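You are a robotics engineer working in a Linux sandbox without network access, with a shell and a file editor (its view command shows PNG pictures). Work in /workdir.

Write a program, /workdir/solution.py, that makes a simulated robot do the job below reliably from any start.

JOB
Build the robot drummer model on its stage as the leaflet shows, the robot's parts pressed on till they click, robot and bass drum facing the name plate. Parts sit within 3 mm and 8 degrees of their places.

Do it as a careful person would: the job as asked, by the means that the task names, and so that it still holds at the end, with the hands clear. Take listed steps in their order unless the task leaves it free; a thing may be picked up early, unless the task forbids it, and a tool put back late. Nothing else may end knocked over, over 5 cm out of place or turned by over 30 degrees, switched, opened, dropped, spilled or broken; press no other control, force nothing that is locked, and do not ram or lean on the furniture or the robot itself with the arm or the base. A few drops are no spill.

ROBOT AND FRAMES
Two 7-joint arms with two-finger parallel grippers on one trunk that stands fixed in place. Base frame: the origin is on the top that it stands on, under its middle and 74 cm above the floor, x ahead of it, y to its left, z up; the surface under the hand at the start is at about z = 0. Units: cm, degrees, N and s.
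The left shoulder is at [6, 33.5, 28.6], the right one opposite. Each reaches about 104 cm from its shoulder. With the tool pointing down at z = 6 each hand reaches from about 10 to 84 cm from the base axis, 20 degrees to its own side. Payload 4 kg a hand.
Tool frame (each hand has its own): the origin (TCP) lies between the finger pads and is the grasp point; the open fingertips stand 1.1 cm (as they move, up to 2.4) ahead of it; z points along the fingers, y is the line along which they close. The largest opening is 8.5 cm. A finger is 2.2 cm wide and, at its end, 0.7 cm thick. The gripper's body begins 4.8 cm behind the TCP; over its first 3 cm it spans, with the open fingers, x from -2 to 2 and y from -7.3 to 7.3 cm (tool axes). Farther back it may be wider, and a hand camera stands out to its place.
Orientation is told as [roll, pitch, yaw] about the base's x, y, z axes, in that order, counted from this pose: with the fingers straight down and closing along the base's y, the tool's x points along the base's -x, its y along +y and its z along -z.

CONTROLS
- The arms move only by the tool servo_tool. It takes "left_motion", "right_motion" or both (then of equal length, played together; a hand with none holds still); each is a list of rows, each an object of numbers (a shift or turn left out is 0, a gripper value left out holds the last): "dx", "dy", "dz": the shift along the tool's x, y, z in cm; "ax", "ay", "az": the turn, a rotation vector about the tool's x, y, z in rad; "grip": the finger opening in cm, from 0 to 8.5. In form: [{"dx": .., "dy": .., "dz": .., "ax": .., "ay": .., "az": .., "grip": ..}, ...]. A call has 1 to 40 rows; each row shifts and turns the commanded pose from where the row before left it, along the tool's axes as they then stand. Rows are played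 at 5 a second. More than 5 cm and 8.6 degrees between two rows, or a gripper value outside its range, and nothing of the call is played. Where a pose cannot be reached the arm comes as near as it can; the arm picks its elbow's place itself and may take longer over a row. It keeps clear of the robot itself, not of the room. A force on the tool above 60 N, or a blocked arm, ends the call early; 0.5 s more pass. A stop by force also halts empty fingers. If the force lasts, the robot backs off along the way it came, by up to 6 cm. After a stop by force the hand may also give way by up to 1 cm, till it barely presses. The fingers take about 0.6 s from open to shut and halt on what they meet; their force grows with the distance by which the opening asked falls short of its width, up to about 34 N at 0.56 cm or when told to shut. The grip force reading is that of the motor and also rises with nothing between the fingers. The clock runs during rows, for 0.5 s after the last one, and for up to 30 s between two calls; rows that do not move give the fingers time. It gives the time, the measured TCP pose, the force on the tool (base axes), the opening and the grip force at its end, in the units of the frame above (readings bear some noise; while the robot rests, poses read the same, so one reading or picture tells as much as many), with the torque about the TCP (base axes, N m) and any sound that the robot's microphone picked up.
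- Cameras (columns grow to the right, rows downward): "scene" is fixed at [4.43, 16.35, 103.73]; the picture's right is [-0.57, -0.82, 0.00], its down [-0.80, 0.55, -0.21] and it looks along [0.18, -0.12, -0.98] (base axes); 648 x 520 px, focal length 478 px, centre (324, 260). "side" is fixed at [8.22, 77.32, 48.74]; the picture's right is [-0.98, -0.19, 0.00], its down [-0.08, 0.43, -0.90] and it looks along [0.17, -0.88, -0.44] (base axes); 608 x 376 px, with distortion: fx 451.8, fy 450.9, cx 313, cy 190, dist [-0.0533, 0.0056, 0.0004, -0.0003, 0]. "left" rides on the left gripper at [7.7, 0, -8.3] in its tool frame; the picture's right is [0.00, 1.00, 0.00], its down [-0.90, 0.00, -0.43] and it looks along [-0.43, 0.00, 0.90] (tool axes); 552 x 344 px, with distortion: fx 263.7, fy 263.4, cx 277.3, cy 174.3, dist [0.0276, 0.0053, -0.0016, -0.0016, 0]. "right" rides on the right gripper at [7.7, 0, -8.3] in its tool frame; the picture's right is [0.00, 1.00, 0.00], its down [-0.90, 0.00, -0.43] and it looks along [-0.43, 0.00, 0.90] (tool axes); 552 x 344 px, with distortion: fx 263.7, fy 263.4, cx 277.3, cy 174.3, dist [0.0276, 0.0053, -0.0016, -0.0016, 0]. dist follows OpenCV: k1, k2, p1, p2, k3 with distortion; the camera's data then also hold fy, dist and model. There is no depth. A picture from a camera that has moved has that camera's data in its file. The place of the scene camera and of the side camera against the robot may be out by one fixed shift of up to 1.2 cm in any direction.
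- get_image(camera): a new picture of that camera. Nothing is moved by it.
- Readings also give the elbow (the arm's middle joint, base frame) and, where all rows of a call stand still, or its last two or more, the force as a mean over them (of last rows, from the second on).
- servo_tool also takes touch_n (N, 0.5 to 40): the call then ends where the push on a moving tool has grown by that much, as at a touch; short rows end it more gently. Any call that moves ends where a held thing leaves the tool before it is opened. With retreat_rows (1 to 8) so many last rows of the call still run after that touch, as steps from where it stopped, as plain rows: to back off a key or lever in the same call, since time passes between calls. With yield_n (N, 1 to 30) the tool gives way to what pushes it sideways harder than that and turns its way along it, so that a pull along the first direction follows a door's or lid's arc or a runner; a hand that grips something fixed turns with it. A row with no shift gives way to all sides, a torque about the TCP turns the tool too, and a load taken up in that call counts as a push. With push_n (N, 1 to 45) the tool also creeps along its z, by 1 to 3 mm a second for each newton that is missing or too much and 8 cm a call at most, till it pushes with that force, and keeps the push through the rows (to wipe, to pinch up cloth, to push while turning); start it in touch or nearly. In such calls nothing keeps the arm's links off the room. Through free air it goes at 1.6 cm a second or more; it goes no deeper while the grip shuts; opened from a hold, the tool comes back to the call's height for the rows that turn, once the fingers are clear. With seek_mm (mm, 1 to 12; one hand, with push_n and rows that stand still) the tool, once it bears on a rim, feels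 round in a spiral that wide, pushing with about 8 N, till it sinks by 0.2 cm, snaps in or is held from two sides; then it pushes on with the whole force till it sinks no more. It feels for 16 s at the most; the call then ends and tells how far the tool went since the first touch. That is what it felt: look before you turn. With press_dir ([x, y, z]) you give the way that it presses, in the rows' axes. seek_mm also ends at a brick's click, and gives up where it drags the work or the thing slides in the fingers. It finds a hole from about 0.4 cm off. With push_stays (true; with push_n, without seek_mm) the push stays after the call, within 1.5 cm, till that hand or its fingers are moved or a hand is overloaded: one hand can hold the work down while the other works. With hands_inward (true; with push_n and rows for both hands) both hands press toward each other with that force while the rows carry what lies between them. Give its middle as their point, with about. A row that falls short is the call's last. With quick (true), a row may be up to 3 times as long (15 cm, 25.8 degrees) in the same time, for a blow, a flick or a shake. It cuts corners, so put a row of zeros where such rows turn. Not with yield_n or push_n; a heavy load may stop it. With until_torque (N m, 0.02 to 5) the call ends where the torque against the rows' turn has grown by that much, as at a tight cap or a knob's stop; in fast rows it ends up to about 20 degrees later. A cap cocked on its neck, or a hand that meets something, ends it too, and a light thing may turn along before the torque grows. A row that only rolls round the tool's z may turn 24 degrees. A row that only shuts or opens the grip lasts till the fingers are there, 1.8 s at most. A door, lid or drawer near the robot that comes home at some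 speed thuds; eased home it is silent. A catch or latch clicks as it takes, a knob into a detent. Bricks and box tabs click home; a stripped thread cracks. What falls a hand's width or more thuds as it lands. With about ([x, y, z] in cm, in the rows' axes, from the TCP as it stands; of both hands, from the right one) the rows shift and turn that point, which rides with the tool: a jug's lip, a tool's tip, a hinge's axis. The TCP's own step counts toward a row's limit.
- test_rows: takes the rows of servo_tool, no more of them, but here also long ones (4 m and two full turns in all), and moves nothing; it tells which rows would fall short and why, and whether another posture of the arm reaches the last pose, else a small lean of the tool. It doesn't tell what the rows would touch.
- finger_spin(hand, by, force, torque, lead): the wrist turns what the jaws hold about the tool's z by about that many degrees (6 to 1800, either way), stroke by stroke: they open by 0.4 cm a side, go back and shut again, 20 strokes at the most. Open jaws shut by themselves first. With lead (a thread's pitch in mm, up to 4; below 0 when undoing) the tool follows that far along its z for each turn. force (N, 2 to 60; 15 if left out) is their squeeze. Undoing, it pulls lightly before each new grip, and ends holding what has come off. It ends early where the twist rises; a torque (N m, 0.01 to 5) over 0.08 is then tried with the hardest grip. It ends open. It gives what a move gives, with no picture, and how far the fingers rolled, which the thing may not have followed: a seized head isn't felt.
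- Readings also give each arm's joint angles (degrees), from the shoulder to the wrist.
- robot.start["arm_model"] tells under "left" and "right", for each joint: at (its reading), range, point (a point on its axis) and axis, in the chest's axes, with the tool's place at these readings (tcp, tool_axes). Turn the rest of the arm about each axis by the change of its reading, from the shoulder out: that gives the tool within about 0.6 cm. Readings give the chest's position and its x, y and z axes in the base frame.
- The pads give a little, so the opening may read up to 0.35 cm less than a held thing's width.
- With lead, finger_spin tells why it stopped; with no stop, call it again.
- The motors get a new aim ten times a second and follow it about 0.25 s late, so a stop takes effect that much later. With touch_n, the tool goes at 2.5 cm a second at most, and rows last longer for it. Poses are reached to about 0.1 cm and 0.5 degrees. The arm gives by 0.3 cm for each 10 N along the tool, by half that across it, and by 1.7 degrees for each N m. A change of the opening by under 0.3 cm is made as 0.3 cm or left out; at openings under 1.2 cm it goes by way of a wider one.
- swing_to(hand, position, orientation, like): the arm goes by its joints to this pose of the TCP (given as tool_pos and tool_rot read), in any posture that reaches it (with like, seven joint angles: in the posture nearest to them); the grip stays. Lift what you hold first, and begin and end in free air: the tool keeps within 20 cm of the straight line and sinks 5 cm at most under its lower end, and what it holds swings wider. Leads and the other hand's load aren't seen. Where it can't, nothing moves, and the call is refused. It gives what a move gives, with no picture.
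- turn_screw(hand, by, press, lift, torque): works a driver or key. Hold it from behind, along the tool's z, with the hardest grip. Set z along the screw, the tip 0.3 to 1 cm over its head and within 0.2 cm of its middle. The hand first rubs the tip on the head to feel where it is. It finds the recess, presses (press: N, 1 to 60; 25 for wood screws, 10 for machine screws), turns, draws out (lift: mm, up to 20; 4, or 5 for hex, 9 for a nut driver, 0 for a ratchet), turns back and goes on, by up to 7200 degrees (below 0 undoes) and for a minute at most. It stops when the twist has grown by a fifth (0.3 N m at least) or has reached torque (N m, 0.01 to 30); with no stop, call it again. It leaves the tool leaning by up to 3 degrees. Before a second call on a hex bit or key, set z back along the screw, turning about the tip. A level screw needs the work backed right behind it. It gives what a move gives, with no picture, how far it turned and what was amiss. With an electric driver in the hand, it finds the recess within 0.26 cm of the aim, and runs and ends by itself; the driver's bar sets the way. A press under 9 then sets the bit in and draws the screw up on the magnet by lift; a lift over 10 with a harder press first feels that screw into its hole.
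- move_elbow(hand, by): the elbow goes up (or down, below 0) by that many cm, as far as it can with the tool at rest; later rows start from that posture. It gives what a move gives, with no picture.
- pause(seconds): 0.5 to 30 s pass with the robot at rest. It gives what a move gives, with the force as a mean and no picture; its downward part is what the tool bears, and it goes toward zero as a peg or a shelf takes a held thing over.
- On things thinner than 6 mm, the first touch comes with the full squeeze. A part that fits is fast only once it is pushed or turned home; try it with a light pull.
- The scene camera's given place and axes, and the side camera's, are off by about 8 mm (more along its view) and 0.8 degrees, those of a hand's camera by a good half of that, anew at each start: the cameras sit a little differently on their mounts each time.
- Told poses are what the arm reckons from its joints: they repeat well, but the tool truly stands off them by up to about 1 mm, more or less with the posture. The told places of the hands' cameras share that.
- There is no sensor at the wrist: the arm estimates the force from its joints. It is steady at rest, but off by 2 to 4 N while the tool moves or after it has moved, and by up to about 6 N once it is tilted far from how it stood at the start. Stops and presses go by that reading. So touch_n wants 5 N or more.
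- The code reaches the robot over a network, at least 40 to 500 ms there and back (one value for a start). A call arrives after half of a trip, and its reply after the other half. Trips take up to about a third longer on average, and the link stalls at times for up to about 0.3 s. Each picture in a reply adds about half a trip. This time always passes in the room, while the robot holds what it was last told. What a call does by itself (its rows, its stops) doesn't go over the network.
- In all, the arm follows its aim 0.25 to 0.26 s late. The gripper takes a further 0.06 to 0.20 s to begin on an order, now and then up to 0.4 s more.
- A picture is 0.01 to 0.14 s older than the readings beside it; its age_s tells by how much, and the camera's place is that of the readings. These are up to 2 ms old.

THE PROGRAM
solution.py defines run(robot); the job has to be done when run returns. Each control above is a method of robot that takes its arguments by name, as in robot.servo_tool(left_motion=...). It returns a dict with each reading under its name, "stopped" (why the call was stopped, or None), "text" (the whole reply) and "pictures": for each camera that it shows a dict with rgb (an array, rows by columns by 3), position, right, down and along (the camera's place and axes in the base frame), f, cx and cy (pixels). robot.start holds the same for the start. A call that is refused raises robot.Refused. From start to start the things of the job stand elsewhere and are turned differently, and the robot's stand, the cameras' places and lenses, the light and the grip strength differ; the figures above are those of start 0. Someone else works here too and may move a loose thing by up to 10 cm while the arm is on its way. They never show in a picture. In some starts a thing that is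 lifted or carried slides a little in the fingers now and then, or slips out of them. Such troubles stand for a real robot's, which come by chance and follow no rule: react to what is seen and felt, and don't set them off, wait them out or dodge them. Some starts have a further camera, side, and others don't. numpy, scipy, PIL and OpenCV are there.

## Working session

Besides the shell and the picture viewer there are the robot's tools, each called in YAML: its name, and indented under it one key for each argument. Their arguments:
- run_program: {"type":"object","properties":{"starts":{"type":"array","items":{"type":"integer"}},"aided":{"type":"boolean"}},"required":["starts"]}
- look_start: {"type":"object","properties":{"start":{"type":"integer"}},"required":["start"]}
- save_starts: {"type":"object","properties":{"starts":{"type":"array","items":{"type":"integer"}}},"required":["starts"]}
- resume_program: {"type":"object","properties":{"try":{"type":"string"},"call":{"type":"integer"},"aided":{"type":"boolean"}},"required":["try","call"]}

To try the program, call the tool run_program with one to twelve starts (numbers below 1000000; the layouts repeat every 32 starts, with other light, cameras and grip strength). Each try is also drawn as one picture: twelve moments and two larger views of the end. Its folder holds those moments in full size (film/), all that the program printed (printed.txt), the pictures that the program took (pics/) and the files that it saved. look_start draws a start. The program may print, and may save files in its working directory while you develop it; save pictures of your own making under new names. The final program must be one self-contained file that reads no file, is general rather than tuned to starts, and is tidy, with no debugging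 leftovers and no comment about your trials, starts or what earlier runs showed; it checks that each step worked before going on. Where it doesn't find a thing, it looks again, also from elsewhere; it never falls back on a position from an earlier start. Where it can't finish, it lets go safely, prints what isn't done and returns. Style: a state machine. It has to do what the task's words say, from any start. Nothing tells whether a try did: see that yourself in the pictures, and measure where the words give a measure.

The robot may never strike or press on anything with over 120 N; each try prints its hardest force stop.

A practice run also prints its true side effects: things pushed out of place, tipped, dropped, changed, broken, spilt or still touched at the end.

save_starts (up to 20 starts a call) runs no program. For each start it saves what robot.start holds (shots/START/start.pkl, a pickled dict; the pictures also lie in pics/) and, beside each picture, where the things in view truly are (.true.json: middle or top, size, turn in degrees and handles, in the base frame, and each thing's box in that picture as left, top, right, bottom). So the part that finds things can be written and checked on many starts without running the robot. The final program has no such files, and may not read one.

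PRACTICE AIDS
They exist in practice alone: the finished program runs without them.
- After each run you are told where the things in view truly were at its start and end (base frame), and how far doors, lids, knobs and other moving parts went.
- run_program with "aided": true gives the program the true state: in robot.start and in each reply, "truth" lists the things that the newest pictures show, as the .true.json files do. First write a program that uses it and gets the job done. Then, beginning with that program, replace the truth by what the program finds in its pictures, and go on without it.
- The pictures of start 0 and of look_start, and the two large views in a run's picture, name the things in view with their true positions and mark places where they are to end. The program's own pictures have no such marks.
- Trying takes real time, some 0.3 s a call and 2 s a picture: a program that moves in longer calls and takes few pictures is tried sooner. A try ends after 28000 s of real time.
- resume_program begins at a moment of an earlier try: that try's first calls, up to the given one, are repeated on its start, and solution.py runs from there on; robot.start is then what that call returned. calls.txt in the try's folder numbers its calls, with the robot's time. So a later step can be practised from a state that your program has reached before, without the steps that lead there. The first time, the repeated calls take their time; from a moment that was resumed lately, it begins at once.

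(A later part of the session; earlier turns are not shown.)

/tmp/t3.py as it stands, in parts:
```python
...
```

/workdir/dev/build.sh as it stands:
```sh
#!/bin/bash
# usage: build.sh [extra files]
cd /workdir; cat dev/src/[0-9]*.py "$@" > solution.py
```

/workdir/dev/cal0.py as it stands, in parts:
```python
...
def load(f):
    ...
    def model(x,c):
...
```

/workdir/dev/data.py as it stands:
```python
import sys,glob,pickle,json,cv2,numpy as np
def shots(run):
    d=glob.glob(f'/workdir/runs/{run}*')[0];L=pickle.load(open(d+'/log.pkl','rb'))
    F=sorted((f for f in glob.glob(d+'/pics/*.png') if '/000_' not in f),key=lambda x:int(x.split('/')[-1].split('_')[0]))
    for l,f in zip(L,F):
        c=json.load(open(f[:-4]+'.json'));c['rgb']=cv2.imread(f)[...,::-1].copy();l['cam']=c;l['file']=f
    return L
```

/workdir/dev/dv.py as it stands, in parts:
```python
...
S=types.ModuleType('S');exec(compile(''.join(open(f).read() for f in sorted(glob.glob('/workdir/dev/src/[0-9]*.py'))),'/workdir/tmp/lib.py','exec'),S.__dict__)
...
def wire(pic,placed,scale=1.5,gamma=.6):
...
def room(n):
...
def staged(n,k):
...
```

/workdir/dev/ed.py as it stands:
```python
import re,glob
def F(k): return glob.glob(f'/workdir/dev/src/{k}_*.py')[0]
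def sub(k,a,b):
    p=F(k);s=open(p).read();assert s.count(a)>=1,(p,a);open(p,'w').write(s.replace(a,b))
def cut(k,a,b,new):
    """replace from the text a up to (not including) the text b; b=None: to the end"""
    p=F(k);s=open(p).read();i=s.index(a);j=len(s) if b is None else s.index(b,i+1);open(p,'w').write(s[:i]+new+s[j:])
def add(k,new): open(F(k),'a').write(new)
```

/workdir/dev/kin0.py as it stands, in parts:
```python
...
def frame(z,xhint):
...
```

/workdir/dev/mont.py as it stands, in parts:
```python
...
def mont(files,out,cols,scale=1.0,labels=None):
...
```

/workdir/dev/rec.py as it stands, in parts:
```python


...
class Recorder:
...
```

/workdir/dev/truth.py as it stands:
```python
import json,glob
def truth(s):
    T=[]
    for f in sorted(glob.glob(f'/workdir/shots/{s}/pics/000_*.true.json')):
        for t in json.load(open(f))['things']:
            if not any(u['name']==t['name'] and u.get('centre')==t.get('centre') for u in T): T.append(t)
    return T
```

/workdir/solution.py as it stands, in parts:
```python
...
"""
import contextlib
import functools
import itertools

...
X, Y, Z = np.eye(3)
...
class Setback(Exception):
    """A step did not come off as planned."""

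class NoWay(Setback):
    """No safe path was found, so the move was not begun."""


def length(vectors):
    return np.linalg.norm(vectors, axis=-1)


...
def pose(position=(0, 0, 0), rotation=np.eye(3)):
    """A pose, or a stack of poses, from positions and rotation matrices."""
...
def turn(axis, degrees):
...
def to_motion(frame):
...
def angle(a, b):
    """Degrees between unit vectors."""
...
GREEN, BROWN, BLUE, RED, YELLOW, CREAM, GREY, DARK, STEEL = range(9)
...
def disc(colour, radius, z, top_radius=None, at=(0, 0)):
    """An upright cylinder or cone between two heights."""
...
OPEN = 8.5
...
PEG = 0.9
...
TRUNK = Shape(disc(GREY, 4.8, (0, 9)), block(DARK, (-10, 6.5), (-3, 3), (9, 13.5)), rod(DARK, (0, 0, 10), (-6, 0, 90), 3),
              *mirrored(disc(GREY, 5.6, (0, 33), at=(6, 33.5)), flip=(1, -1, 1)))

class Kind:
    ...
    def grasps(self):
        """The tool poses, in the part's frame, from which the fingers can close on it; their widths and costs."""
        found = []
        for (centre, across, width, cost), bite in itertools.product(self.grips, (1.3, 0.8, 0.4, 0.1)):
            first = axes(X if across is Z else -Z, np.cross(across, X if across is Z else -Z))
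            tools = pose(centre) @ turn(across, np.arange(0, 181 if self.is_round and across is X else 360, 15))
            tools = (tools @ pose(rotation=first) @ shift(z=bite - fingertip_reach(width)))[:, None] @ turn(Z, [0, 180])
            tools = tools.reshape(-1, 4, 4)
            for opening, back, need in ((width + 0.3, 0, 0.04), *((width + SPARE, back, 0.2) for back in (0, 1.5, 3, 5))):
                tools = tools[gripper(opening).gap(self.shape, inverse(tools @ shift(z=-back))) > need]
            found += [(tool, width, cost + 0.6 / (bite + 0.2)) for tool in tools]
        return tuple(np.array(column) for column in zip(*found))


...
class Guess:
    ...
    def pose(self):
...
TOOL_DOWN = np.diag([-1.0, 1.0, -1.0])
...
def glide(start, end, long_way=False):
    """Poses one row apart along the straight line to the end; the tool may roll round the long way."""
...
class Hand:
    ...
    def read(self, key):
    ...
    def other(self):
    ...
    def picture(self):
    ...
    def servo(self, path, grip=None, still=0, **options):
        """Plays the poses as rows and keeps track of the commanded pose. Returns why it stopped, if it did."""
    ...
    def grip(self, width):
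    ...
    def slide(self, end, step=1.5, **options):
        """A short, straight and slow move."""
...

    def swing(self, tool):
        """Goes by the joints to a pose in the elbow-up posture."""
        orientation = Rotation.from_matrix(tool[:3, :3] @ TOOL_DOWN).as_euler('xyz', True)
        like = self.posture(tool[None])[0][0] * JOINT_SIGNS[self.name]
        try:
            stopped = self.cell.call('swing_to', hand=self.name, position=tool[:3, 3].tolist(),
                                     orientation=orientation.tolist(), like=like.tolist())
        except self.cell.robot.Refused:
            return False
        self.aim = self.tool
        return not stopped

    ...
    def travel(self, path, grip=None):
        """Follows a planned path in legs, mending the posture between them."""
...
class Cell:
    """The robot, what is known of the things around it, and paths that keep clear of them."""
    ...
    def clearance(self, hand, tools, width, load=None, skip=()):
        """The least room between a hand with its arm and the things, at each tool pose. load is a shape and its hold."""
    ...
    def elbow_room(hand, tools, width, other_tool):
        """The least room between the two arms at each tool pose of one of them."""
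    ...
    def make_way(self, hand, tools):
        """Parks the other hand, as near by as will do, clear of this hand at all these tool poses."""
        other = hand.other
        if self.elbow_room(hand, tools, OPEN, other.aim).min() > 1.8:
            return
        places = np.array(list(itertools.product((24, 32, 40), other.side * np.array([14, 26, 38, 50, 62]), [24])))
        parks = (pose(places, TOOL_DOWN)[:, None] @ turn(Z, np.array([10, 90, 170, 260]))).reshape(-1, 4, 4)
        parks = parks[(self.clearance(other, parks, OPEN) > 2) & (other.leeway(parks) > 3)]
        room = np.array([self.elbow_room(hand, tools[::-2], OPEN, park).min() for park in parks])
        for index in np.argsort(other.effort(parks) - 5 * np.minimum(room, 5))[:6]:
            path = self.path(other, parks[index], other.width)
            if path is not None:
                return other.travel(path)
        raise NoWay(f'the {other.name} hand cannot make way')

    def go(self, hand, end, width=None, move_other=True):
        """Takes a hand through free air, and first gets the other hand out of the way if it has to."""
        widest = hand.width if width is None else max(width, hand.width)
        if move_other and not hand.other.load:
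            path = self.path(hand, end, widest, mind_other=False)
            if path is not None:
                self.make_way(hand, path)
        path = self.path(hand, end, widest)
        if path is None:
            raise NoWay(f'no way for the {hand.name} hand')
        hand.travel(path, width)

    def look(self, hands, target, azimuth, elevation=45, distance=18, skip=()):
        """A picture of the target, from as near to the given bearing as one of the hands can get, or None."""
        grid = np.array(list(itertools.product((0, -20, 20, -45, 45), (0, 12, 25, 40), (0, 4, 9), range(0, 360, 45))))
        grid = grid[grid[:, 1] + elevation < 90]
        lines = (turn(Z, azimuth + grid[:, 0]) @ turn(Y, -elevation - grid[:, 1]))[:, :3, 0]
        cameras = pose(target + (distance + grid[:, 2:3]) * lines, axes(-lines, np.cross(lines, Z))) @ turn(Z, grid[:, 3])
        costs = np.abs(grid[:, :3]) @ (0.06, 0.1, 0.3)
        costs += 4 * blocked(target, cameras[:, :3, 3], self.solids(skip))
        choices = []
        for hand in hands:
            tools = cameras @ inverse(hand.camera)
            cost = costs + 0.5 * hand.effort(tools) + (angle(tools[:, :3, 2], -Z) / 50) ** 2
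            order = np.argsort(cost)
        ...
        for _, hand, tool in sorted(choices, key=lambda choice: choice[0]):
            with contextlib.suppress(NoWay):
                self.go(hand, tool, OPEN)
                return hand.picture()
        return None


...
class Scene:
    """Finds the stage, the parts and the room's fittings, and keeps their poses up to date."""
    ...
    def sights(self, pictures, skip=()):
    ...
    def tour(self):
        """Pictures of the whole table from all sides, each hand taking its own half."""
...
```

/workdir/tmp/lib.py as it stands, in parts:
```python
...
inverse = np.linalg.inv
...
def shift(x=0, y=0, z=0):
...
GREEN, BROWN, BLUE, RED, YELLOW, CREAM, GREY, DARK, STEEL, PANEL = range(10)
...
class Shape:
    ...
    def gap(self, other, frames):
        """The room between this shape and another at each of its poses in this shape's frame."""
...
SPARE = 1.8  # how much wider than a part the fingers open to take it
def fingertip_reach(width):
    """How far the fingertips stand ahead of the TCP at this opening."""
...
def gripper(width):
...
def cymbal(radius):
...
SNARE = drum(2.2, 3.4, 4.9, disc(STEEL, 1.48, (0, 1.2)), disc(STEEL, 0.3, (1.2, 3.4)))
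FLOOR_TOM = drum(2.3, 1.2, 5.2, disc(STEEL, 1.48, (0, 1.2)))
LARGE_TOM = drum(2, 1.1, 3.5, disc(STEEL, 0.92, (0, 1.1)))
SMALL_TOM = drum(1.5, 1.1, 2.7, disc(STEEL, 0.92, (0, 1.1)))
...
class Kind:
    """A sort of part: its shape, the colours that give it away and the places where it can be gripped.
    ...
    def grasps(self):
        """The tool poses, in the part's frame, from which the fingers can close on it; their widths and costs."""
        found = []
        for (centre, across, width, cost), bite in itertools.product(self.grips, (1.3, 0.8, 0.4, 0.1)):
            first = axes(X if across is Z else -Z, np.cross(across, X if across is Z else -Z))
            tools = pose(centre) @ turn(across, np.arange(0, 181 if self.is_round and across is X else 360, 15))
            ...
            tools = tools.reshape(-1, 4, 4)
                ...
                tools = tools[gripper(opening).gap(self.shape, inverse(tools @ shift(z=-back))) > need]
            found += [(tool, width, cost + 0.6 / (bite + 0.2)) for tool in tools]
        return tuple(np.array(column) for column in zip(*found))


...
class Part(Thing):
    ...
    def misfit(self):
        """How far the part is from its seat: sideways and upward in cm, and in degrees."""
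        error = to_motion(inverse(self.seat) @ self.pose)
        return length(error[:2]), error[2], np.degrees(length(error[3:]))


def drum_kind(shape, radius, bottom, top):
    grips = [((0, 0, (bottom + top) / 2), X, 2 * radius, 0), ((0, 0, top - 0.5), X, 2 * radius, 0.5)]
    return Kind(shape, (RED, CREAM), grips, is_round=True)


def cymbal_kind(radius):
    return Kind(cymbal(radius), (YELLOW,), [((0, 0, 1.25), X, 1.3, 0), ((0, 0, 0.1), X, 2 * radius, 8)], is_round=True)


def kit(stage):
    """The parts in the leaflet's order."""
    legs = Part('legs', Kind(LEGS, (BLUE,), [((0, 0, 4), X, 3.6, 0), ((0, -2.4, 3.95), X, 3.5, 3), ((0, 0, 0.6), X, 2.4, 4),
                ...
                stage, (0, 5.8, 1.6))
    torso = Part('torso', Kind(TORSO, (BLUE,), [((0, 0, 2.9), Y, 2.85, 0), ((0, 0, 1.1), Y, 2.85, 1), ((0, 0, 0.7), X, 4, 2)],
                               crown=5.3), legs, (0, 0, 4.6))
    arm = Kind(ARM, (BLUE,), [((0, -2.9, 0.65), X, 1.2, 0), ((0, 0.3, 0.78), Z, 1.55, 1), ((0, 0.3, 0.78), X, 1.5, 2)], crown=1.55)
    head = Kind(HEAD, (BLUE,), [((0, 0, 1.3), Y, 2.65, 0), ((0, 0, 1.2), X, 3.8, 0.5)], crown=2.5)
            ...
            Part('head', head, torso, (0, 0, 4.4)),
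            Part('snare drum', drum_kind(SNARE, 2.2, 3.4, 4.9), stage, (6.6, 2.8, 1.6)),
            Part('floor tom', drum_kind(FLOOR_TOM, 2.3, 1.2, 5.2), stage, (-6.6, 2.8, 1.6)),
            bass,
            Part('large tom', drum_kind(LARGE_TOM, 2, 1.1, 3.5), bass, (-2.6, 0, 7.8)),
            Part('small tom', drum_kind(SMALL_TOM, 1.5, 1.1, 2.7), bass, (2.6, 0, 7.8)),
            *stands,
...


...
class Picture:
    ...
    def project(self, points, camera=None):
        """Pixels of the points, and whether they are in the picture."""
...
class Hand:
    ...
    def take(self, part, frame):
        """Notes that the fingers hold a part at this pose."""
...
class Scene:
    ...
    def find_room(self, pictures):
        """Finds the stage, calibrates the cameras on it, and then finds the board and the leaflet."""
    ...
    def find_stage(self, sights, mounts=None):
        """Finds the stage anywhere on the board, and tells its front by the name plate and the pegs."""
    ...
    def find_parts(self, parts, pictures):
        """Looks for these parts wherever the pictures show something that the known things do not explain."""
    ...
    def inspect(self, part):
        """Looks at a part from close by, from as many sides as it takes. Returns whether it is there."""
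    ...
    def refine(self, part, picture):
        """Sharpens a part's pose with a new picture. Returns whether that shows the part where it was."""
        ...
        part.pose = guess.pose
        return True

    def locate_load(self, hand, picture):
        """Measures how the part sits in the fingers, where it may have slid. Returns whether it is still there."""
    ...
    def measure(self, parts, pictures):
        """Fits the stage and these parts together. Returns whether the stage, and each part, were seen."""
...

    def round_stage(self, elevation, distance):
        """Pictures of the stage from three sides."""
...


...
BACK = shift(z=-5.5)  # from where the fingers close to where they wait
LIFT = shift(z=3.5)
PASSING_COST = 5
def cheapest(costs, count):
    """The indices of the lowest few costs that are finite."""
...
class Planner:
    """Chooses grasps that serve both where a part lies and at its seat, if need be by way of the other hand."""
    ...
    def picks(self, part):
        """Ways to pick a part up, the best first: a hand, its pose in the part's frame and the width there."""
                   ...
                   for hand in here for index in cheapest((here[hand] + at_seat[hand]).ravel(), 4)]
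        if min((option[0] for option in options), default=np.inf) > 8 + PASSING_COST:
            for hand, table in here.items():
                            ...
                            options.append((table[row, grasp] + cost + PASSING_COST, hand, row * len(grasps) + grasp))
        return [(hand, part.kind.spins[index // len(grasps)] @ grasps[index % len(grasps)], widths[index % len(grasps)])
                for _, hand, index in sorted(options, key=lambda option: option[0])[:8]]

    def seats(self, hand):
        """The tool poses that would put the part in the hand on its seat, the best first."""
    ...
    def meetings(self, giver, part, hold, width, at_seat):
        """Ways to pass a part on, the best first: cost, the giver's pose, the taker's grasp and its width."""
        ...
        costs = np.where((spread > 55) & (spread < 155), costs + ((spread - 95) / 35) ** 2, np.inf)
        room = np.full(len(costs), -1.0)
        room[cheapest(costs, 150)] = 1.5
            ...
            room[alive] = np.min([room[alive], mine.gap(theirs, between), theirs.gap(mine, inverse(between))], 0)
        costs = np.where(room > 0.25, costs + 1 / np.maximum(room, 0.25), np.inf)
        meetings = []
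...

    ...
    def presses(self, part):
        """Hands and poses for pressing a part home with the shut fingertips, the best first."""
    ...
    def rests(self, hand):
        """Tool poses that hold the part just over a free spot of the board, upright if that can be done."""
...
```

```bash
cd /workdir; dev/py - <<'E'
from ed import *
cut(22,"def drum_kind","def kit(",'''def drum_kind(shape, radius, bottom, top, foot):
    grips = [((0, 0, (bottom + top) / 2), X, 2 * radius, 0), ((0, 0, top - 0.5), X, 2 * radius, 0.5), ((0, 0, -0.2), X, 2 * foot, 1)]
    return Kind(shape, (RED, CREAM), grips, is_round=True)


def cymbal_kind(radius):
    return Kind(cymbal(radius), (YELLOW,), [((0, 0, 1.25), X, 1.3, 0), ((0, 0, 0.1), X, 2 * radius, 8)], is_round=True)


''')
sub(22,"drum_kind(SNARE, 2.2, 3.4, 4.9)","drum_kind(SNARE, 2.2, 3.4, 4.9, 1.48)")
sub(22,"drum_kind(FLOOR_TOM, 2.3, 1.2, 5.2)","drum_kind(FLOOR_TOM, 2.3, 1.2, 5.2, 1.48)")
sub(22,"drum_kind(LARGE_TOM, 2, 1.1, 3.5)","drum_kind(LARGE_TOM, 2, 1.1, 3.5, 0.92)")
sub(22,"drum_kind(SMALL_TOM, 1.5, 1.1, 2.7)","drum_kind(SMALL_TOM, 1.5, 1.1, 2.7, 0.92)")
sub(22,"((0, 0, 0.7), X, 4, 2)],","((0, 0, 0.5), X, 4, 2),\n                                                 ((2.2, 0, 2), Z, 4, 3), ((-2.2, 0, 2), Z, 4, 3)],")
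sub(22,"((0, 0.3, 0.78), X, 1.5, 2)], crown=1.55)","((0, 0.3, 0.78), X, 1.5, 2),\n                              ((0, -2.2, 0.63), Z, 1.25, 2)], crown=1.55)")
sub(22,'''        for (centre, across, width, cost), bite in itertools.product(self.grips, (1.3, 0.8, 0.4, 0.1)):
''','''        bites = (1.3, 0.8, 0.4, 0.1) if self.is_round else (1.3, 0.8, 0.4, 0.1, -0.2)
        for (centre, across, width, cost), bite in itertools.product(self.grips, bites):
''')
sub(22,'''            found += [(tool, width, cost + 0.6 / (bite + 0.2)) for tool in tools]''','''            pad = tools @ shift(z=fingertip_reach(width) - 1.7)
            touching = gripper(width - 0.3).gap(self.shape, inverse(tools)) < -0.1
            found += [(tool, width, cost + 0.7 / (bite + 0.35)) for tool in tools[touching]]''')
sub(22,"            pad = tools @ shift(z=fingertip_reach(width) - 1.7)\n","")
cut(60,"        room = np.full(len(costs), -1.0)","        costs = np.where(room > 0.25",'''        room = np.where(np.isfinite(costs), 1.5, 0)
        for other_width, (opening, spare, back) in itertools.product(np.unique(widths), ((0, SPARE, 0), (SPARE, 0, 0), (0, SPARE, 2.5))):
            mine, theirs = gripper(width + opening), gripper(other_width + spare)
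            for first, second, flip in ((mine, theirs, False), (theirs, mine, True)):
                alive = np.flatnonzero((room > 0.25) & (widths == other_width))
                between = hold @ grasps[alive] @ shift(z=-back)
                room[alive] = np.minimum(room[alive], first.gap(second, inverse(between) if flip else between))
''')
cut(60,"        if min((option[0]","        return [(hand, part.kind.spins[index //",'''        if min((option[0] for option in options), default=np.inf) > 7 + PASSING_COST:
            for hand, table in here.items():
                for width in np.unique(widths):
                    for index in cheapest(np.where(widths == width, table, np.inf).ravel(), 4):
                        hold = inverse(part.kind.spins[index // len(grasps)] @ grasps[index % len(grasps)])
                        onward = [meeting[0] for meeting in self.meetings(hand, part, hold, width, at_seat[hand.other])]
                        options.append((table.flat[index] + PASSING_COST + min(onward, default=30), hand, index))
''')
E
dev/py /tmp/t3.py 0 1 3 4 6 7 > /tmp/o1 2>&1 & dev/py /tmp/t3.py 15 21 23 25 27 > /tmp/o2 2>&1; wait; cat /tmp/o1 /tmp/o2
cat > /tmp/t.py <<'E'
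from dv import *
ims=[]
for n in (21,):
    cell,sc,pl,p=staged(n,3);_,_,P=room(n)
    for c in ((6,-33.5,5),(0,0,6)):
        ps=[q for q in P if q.project(np.array([c],float))[1][0]]
        for q in ps[:2]: ims.append(wire(q,[(S.TRUNK,S.EYE)],scale=1.3))
print(len(ims));mont(ims,'tmp/a.png',2)
E
dev/py /tmp/t.py
```

```text
0 right a:l1.6 11/PASS | left ar:l1.6 3/PASS
1 torso:r4.0 3/PASS | right a:l1.6 3/PASS | left ar:l1.6 4/PASS
3 
4 left ar:r1.6 17/PASS | large t:r4.0 31/PASS 4s | small t:r1.8 4/PASS 4s
6 right a:l1.6 3/PASS | left ar:l1.6 13/PASS
7 torso:r4.0 4/PASS | left ar:l1.6 8/PASS | snare d:r4.4 9/PASS 3s
15 left ar:l1.6 18/PASS | small t:r1.8 5/PASS 4s
21 right a:l1.6 3/PASS | left arm NONE tilt 87
23 torso:r4.0 13/PASS | right a:l1.6 3/PASS
25 right a:l1.6 3/PASS | left ar:l1.6 3/PASS | snare d:r4.4 13/PASS 3s
27 left ar:l1.6 3/PASS
4
```

View /workdir/tmp/a.png

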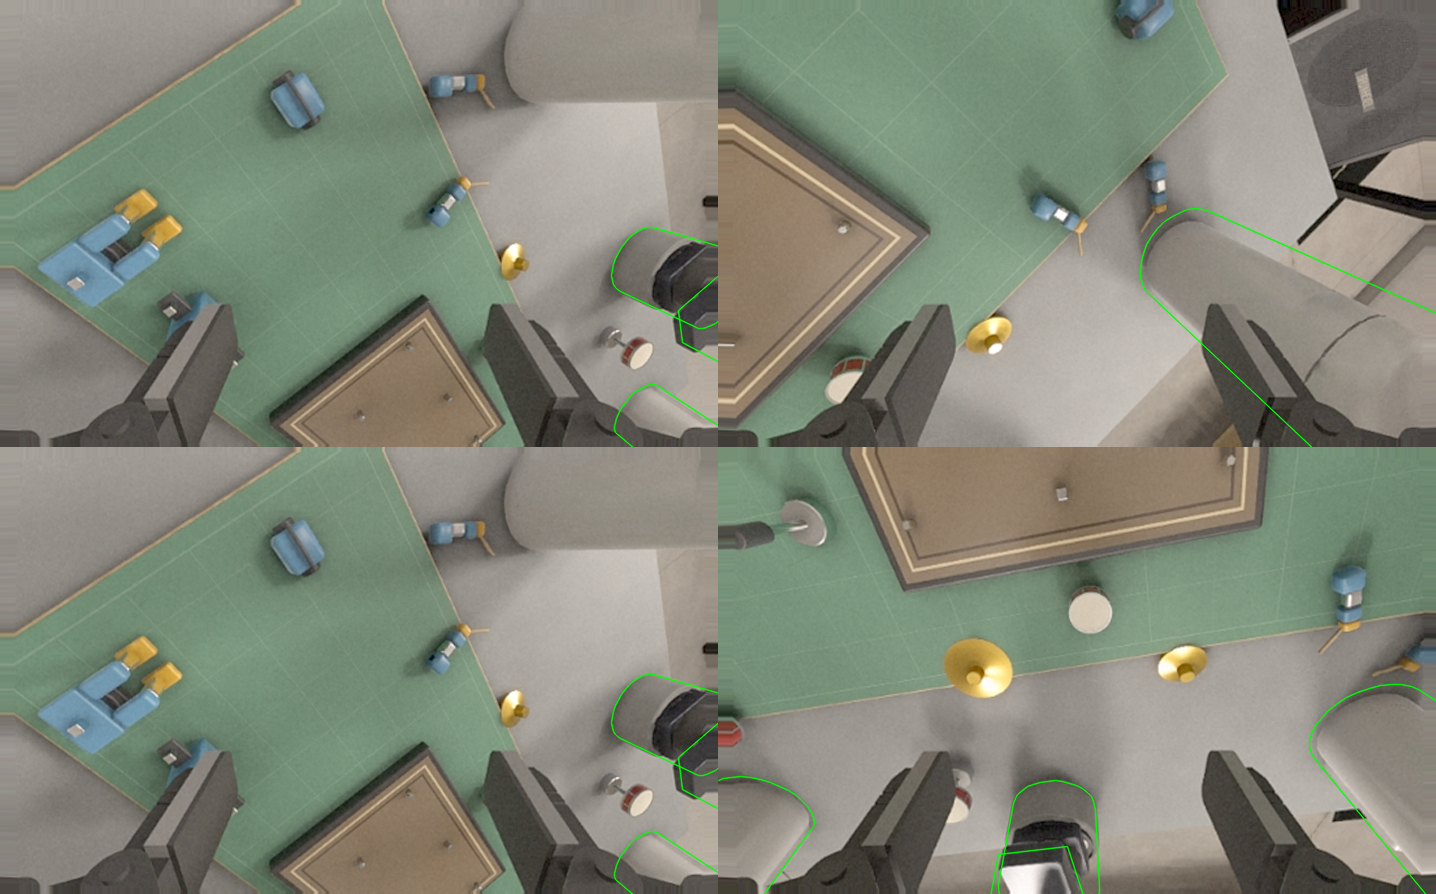

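```bash
cd /workdir; dev/py - <<'E'
from ed import *
sub(21,"disc(GREY, 5.6, (0, 33), at=(6, 33.5))","disc(GREY, 4.8, (0, 33), at=(6, 33.3))")
sub(22,"np.arange(0, 181 if self.is_round and across is X else 360, 15))","np.arange(0, 181, 15) if self.is_round else np.arange(0, 360, 10))")
E
cat > dev/src/70_builder.py <<'E'
# -------------------------------------------------------------------------------------- state machine

State = enum.Enum('State', 'SURVEY CHOOSE FIND PICK CARRY PASS LINE_UP SEAT PRESS CHECK SET_DOWN RECOVER REVIEW FINISH')

HOVER = PEG + 0.35  # the height of a part over its seat while it is lined up
TOUCH, SETTLING, CLICKING = 6, 8, 28  # forces
MOST_TRIES = 7


class Builder:
    """Builds the model. Each state is a method that returns the next state; a setback leads to RECOVER."""

    def __init__(self, robot):
        self.cell = Cell(robot)
        self.scene = Scene(self.cell)
        self.planner = Planner(self.cell)
        self.part = self.hand = None
        self.passes = self.misses = self.surveys = self.reviews = self.setbacks = 0

    def run(self):
        state = State.SURVEY
        while state:
            try:
                state = getattr(self, state.name.lower())()
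            except (Setback, self.cell.robot.Refused) as trouble:
                print(f'{state.name}, {self.part.name if self.part else "stage"}: {trouble}')
                self.setbacks += 1
                if self.part:
                    self.part.tries += 1
                state = State.RECOVER if self.setbacks < 60 else State.FINISH

    def survey(self):
        """Looks over the whole table and finds everything that is not yet in its place."""
        scene = self.scene
        self.surveys += 1
        if self.surveys == 1:
            for hand in self.cell.hands:
                hand.servo(glide(hand.aim, shift(x=min(34 - hand.aim[0, 3], 0), z=2) @ hand.aim))
        pictures = scene.tour()
        if scene.board.pose is None:
            scene.find_room(pictures)
        elif not scene.measure([], pictures)[0]:
            scene.find_stage(scene.sights(pictures, [scene.stage]))
        scene.find_parts([part for part in scene.parts if not part.seated], pictures)
        return State.CHOOSE

    def choose(self):
        """Takes the first part in the leaflet's order that is still to do and has something to stand on."""
        if self.scene.board.pose is None:
            return State.SURVEY if self.surveys < 3 else State.FINISH
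        self.part = next((part for part in self.scene.parts if not part.done and part.tries < MOST_TRIES
                          and (part.parent is self.scene.stage or part.parent.done)), None)
        if self.part is None:
            return State.REVIEW
        return State.CHECK if self.part.seated else State.FIND

    def find(self):
        """Makes sure where the part lies and which way round."""
        part = self.part
        for twin in self.scene.parts:
            if twin.kind is part.kind and not twin.seated and twin.pose is not None and (part.pose is None or part.tries % 2):
                part.trade(twin)
        if part.pose is not None and (part.certain or self.scene.inspect(part)):
            return State.PICK
        part.tries += 2
        return State.SURVEY if self.surveys < 6 else State.CHOOSE

    def pick(self):
        part = self.part
        for hand, grasp, width in self.planner.picks(part):
            if self.cell.try_to_go(hand, part.pose @ grasp @ BACK, width + SPARE):
                break
        else:
            raise Setback('there is no way to grip it')
        self.hand, self.passes, self.misses, part.certain = hand, 0, 0, False
        if not self.scene.refine(part, hand.picture()):
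            raise Setback('it is not where it was')
        self.close_on(hand, part.pose, grasp, width)
        hand.slide(LIFT @ hand.aim, step=0.8)
        return State.CARRY

    def close_on(self, hand, frame, grasp, width):
        """Feels its way to the grasp, shuts the fingers and checks that they hold something of the right width."""
        tool = frame @ grasp
        hand.slide(tool @ shift(z=-2.5), touch_n=TOUCH + 2)
        if hand.slide(tool, step=0.35, touch_n=TOUCH + 1):
            if length(hand.tool[:3, 3] - tool[:3, 3]) > 0.45:
                raise Setback('the fingers met something on the way')
            hand.slide(hand.aim @ shift(z=-0.15))
        hand.grip(0)
        if abs(hand.width - width) > 0.45:
            hand.grip(width + SPARE)
            raise Setback('the fingers did not close on it')
        self.width = hand.width
        hand.take(self.part, frame)

    def check_load(self, picture):
        if not self.scene.locate_load(self.hand, picture):
            raise Setback('it is not to be seen in the fingers')

    def carry(self):
        """Takes the part to its seat, if the grasp allows."""
        hand = self.hand
        self.check_load(hand.picture())
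        if self.part.tries >= MOST_TRIES:
            return State.SET_DOWN
        if any(self.cell.try_to_go(hand, LIFT @ tool) for tool in self.planner.seats(hand)):
            return State.LINE_UP
        return State.PASS_ON if self.passes < 2 else State.SET_DOWN

    def pass_on(self):
        """Hands the part over to the other hand."""
        part, giver, taker = self.part, self.hand, self.hand.other
        self.passes += 1
        at_seat = self.planner.table(taker, part, part.seat).min(0)
        for _, tool, grasp, width in self.planner.meetings(giver, part, giver.hold, giver.width, at_seat):
            if self.cell.try_to_go(giver, tool) and self.cell.try_to_go(taker, part.pose @ grasp @ BACK, width + SPARE):
                break
        else:
            return State.SET_DOWN
        pictures = [giver.picture(), taker.picture()]
        self.check_load(pictures[0])
        part.pictures = []
        if not self.scene.refine(part, pictures[1]):
            raise Setback('the other hand does not see it')
        self.close_on(taker, part.pose, grasp, width)
        self.hand = taker
        self.let_go(giver)
        return State.CARRY

    def let_go(self, hand):
        hand.load = None
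        hand.grip(hand.width + SPARE)
        hand.slide(hand.aim @ BACK, step=1.2)

    def line_up(self):
        """Holds the socket just over the peg, judged from pictures that show the part and its parent together."""
        part, hand, scene = self.part, self.hand, self.scene
        things = [part] + [part.parent] * (part.parent is not scene.stage)
        for _ in range(4):
            goal = part.seat @ inverse(hand.hold)
            hand.slide(shift(z=HOVER + 0.6) @ goal, touch_n=TOUCH + 2)
            hand.slide(shift(z=HOVER) @ goal, step=0.3, still=2, touch_n=TOUCH + 2)
            pictures = [hand.picture()]
            self.check_load(pictures[0])
            if self.misses:
                pictures += filter(None, [scene.side_view(hand)])
            if not all(scene.measure(things, pictures)):
                raise Setback('its seat is not where it was')
            hand.take(part, part.pose)
            sideways, height, degrees = part.misfit
            if sideways < 0.12 and height > PEG and degrees < 2.5:
                return State.SEAT
        raise Setback('it does not hold still over its peg')

    def seat(self):
        """Lowers the part onto its peg by touch, pushes it home and lets go."""
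        part, hand = self.part, self.hand
        nudge = turn(Z, 137 * self.misses) @ shift(x=0.06 * np.sqrt(max(self.misses - 1, 0)) * 1.5)
        goal = pose(nudge[:3, 3] - 0.3 * Z) @ part.seat @ inverse(part.pose) @ hand.aim
        self.cell.sounds = ''
        hand.slide(shift(z=HOVER + 0.2) @ goal, still=1)
        hand.slide(goal, step=0.12, touch_n=TOUCH)
        if part.misfit[1] < 0.5:
            self.check_load(hand.picture())
        if part.misfit[1] > 0.5 or part.misfit[2] > 9:
            hand.slide(shift(z=HOVER + 0.6 - part.misfit[1]) @ hand.aim, step=0.5)
            self.misses += 1
            if self.misses % 5 == 0:
                raise Setback('it does not go onto its peg')
            return State.LINE_UP
        lever = length(carry(inverse(hand.hold), fingertip_reach(hand.width) * 0.7 * Z[None])[0, :2])
        hand.push(CLICKING if part.kind.crown and lever < 1.3 else SETTLING)
        part.pose, part.seated, part.clicked = part.seat, True, 'snap' in self.cell.sounds
        self.let_go(hand)
        return State.CHECK

    def check(self):
        """Looks whether the part sits in its place."""
        part, scene = self.part, self.scene
        things = [part] + [part.parent] * (part.parent is not scene.stage)
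        pictures = [self.hand.picture()]
        if not (all(scene.measure(things, pictures)) and part.in_place):
            part.pose = part.seat
            pictures = scene.round_stage(40, 24)
            if not scene.measure([], pictures)[0]:
                scene.find_stage(scene.sights(pictures, [scene.stage]))
            if not (scene.measure(things, pictures)[1] and part.in_place):
                scene.unseat(part)
                raise Setback('it does not sit in its place')
        if part.kind.crown and not part.clicked:
            return State.PRESS
        part.done = True
        return State.CHOOSE

    def press(self):
        """Presses one of the robot's parts home with the shut fingertips."""
        part = self.part
        for hand, tool in self.planner.presses(part):
            if self.cell.try_to_go(hand, LIFT @ tool, 0):
                break
        else:
            raise Setback('there is no way to press it')
        self.hand, self.cell.sounds = hand, ''
        hand.slide(shift(z=0.4) @ tool, touch_n=TOUCH + 2)
        hand.slide(shift(z=-0.9) @ tool, step=0.15, touch_n=TOUCH)
        hand.push(CLICKING + 3 * part.tries)
        part.clicked = 'snap' in self.cell.sounds
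        hand.slide(LIFT @ tool)
        hand.grip(4)
        if not part.clicked:
            raise Setback('it did not click')
        return State.CHECK

    def set_down(self):
        """Puts the part on a free spot of the board, to take it anew."""
        hand = self.hand
        self.part.tries += 1
        for tool in self.planner.rests(hand):
            if self.cell.try_to_go(hand, LIFT @ tool):
                hand.slide(tool, touch_n=TOUCH + 2)
                hand.slide(shift(z=-1.2) @ tool, step=0.2, touch_n=TOUCH)
                self.let_go(hand)
                return State.CHOOSE
        raise Setback('there is no place to put it down')

    def recover(self):
        """Draws the hands back, and finds out whether the part is still held and the stage still in its place."""
        scene = self.scene
        for hand in self.cell.hands:
            if hand.load and hand.width < self.width - 0.6 and not scene.locate_load(hand, hand.picture()):
                hand.load.pose = shift(z=2 - hand.load.centre[2]) @ hand.load.pose
                hand.load = None
            self.cell.withdraw(hand)
        if scene.board.pose is not None and not scene.measure([], [hand.picture() for hand in self.cell.hands])[0]:
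            pictures = scene.round_stage(55, 28)
            if not scene.measure([], pictures)[0]:
                scene.find_stage(scene.sights(pictures, [scene.stage]))
        return State.CARRY if self.hand and self.hand.load else State.CHOOSE

    def review(self):
        """Looks the whole model over; what has come out of place is done again."""
        scene, done = self.scene, [part for part in self.scene.parts if part.done]
        self.reviews += 1
        seen = scene.measure(done, scene.round_stage(35, 24))
        doubtful = [part for part, there in zip(done, seen[1:]) if not (there and part.in_place)]
        for part in doubtful:
            part.done = False
        return State.CHOOSE if doubtful and self.reviews < 4 else State.FINISH

    def finish(self):
        """Takes the hands clear and tells what is not done."""
        for hand in self.cell.hands:
            with contextlib.suppress(Setback, self.cell.robot.Refused):
                if hand.load:
                    hand.slide(shift(z=-hand.load.centre[2]) @ hand.aim, step=0.7, touch_n=TOUCH + 2)
                    self.let_go(hand)
                self.cell.withdraw(hand)
                self.cell.try_to_go(hand, pose((36, 26 * hand.side, 26), TOOL_DOWN), OPEN)
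        missing = [part.name for part in self.scene.parts if not part.done]
        print('Not done: ' + ', '.join(missing) if missing else 'The drummer is built.')


def run(robot):
    Builder(robot).run()
E
dev/py - <<'E'
from ed import *
sub(70,"CARRY PASS LINE_UP","CARRY PASS_ON LINE_UP")
sub(10,"import contextlib\n","import contextlib\nimport enum\n")
sub(22,'''        return length(error[:2]), error[2], np.degrees(length(error[3:]))
''','''        return length(error[:2]), error[2], np.degrees(length(error[3:]))

    @property
    def in_place(self):
        sideways, height, degrees = self.misfit
        return np.hypot(sideways, height) < 0.28 and degrees < 7

    def trade(self, twin):
        """Swaps places with a part of the same kind."""
        for name in ('pose', 'pictures', 'certain'):
            mine = getattr(self, name)
            setattr(self, name, getattr(twin, name))
            setattr(twin, name, mine)
''')
sub(40,'''    def swing(self''','''    def push(self, force):
        """Presses straight down with this force for a second."""
        self.servo([], still=5, push_n=force, press_dir=(-self.tool[2, :3]).tolist())

    def swing(self''')
cut(40,"    def go(self","    def look(",'''    def try_to_go(self, hand, end, width=None):
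        """Takes a hand through free air, getting the other out of the way if it has to. Returns whether there was a way."""
        widest = hand.width if width is None else max(width, hand.width)
        if not hand.other.load:
            path = self.path(hand, end, widest, mind_other=False)
            if path is None or not self.make_way(hand, path):
                return False
        path = self.path(hand, end, widest)
        if path is not None:
            hand.travel(path, width)
        return path is not None

    def withdraw(self, hand):
        """Backs a hand away from whatever it is close to."""
        def room(tools):
            gaps = self.clearance(hand, tools, hand.width, hand.load and (hand.load.shape, hand.hold), [hand.load])
            return np.minimum(gaps, self.elbow_room(hand, tools, hand.width, hand.other.aim))

        hand.aim = hand.tool
        if room(hand.aim[None])[0] < 1.5:
            ways = np.array([hand.aim @ shift(z=-5), shift(z=4) @ hand.aim][::-1 if hand.load else 1])
            hand.slide(ways[int(np.diff(room(ways))[0] > 2)], step=1)

''')
sub(40,"> 1.8:\n            return\n","> 1.8:\n            return True\n")
sub(40,'''                return other.travel(path)
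        raise NoWay(f'the {other.name} hand cannot make way')
''','''                other.travel(path)
                return True
        return False
''')
sub(40,'''clear of this hand at all these tool poses."""''','''clear of this hand at all these tool poses. Returns whether it could."""''')
sub(40,'''            with contextlib.suppress(NoWay):
                self.go(hand, tool, OPEN)
                return hand.picture()''','''            if self.try_to_go(hand, tool, OPEN):
                return hand.picture()''')
cut(10,"class NoWay","def length","")
sub(50,'''    def round_stage(''','''    def unseat(self, part):
        """Counts a part as loose again, with all that stands on it."""
        part.seated = part.clicked = part.done = part.certain = False
        for child in self.parts:
            if child.parent is part and child.seated:
                self.unseat(child)

    def side_view(self, hand):
        """A picture of the held part from the other hand, across the line of sight of its own."""
        target = hand.load.pose[:3, 3]
        line = (hand.tool @ hand.camera)[:3, 3] - target
        azimuth = np.degrees(np.arctan2(line[1], line[0])) + 90
        if np.sin(np.radians(azimuth)) * hand.side > 0:
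            azimuth += 180
        return self.cell.look([hand.other], target, azimuth, 30, 19, [hand.load, hand.load.parent])

    def round_stage(''')
E
cat > dev/log.py <<'E'


# ---- dev only: logging
def _logged():
    import os
    f=open('log.txt','w');np.set_printoptions(precision=2,suppress=True,linewidth=200);st={}
    def log(*a): print('%4.0f #%d'%(st['b'].cell.reading['clock'],getattr(st['b'].cell.robot,'n',0)),*a,file=f,flush=True)
    def wrap(cls,name,before=None,after=None):
        old=getattr(cls,name)
        def new(self,*a,**k):
            if cls is Builder: st['b']=self
            c=before(self,*a,**k) if before else None
            try: r=old(self,*a,**k)
            except Setback as e:
                if cls is Builder: log('  !!',e)
                raise
            if after: after(self,r,c,*a,**k)
            return r
        setattr(cls,name,new)
    def mo(T): v=to_motion(T);return np.r_[v[:3],np.degrees(v[3:])]
    for s in State:
        n=s.name.lower()
        wrap(Builder,n,lambda b,n=n: n=='choose' or log(n.upper(),b.part.name if b.part else '',b.hand.name if b.hand else ''))
    wrap(Builder,'close_on',None,lambda b,r,c,hand,frame,grasp,width: log('   grip',hand.name,'at',frame[:3,3],'g',grasp[:3,3],grasp[:3,2],'w %.2f/%.2f'%(hand.width,width),'tilt %.0f'%angle(hand.tool[:3,2],-Z)))
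    wrap(Scene,'locate_load',lambda s,h,p:h.hold,lambda s,r,c,h,p: log('   load',r,'%.2f'%st['share'],mo(pose(c[:3,3]*0,c[:3,:3])@inverse(c)@h.hold@pose(rotation=c[:3,:3].T))))
    wrap(Scene,'refine',lambda s,p,q:p.pose,lambda s,r,c,p,q: log('   refine',r,'%.2f'%st['share'],mo(inverse(c)@p.pose)))
    wrap(Scene,'measure',lambda s,P,Q:(s.stage.pose,st.update(sh=[])),lambda s,r,c,P,Q: log('   measure',len(Q),np.array(st['sh']),'stage',mo(inverse(c[0])@s.stage.pose)[[0,1,5]],*[mo(inverse(p.seat)@p.pose) for p in P]))
    wrap(Scene,'confirm',None,lambda s,r,c,p,*a: log('   confirm',p.name,r,'%.2f'%st['share'],p.certain,mo(p.pose) if p.pose is not None else None) if st['b'].part else None)
    wrap(Scene,'find_parts',None,lambda s,r,c,P,Q: log('   found',[(p.name,p.pose is not None) for p in P if p.pose is None or not p.certain]))
    wrap(Hand,'push',lambda h,F:h.tool,lambda h,r,c,F: log('   push',F,h.tool[:3,3]-c[:3,3],h.cell.sounds,h.read('contact_force')))
    wrap(Hand,'servo',None,lambda h,r,c,*a,**k: r and log('   stop',h.name,r[:70],h.tool[:3,3],h.read('contact_force'),'h %.2f'%h.load.misfit[1] if h.load else ''))
    wrap(Cell,'try_to_go',None,lambda s,r,c,h,e,*a: r or log('   no way',h.name,e[:3,3],e[:3,2]))
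    old=share
    def sh(*a): v=old(*a);st['share']=v;st.setdefault('sh',[]).append(v);return v
    globals()['share']=sh
    return log


def run(robot):
    log=_logged();b=Builder(robot if hasattr(robot,'R') else Recorder(robot))
    b.run()
    log('END',b.setbacks,time.process_time())
    print('clock %.0f setbacks %d'%(b.cell.reading['clock'],b.setbacks))
E
dev/py /tmp/t3.py 21 23 1; dev/build.sh dev/rec.py dev/log.py; python3 -m pyflakes solution.py 2>&1 | head; cat dev/truth.py
```

```text
21 right a:l1.6 6/PASS | left arm NONE tilt 87
23 torso:r4.0 3/PASS | right a:l1.6 7/PASS
1 torso:r4.0 8/PASS | right a:l1.6 6/PASS | left ar:l1.6 4/PASS
python3.13: No module named pyflakes
import json,glob
def truth(s):
    T=[]
    for f in sorted(glob.glob(f'/workdir/shots/{s}/pics/000_*.true.json')):
        for t in json.load(open(f))['things']:
            if not any(u['name']==t['name'] and u.get('centre')==t.get('centre') for u in T): T.append(t)
    return T
```

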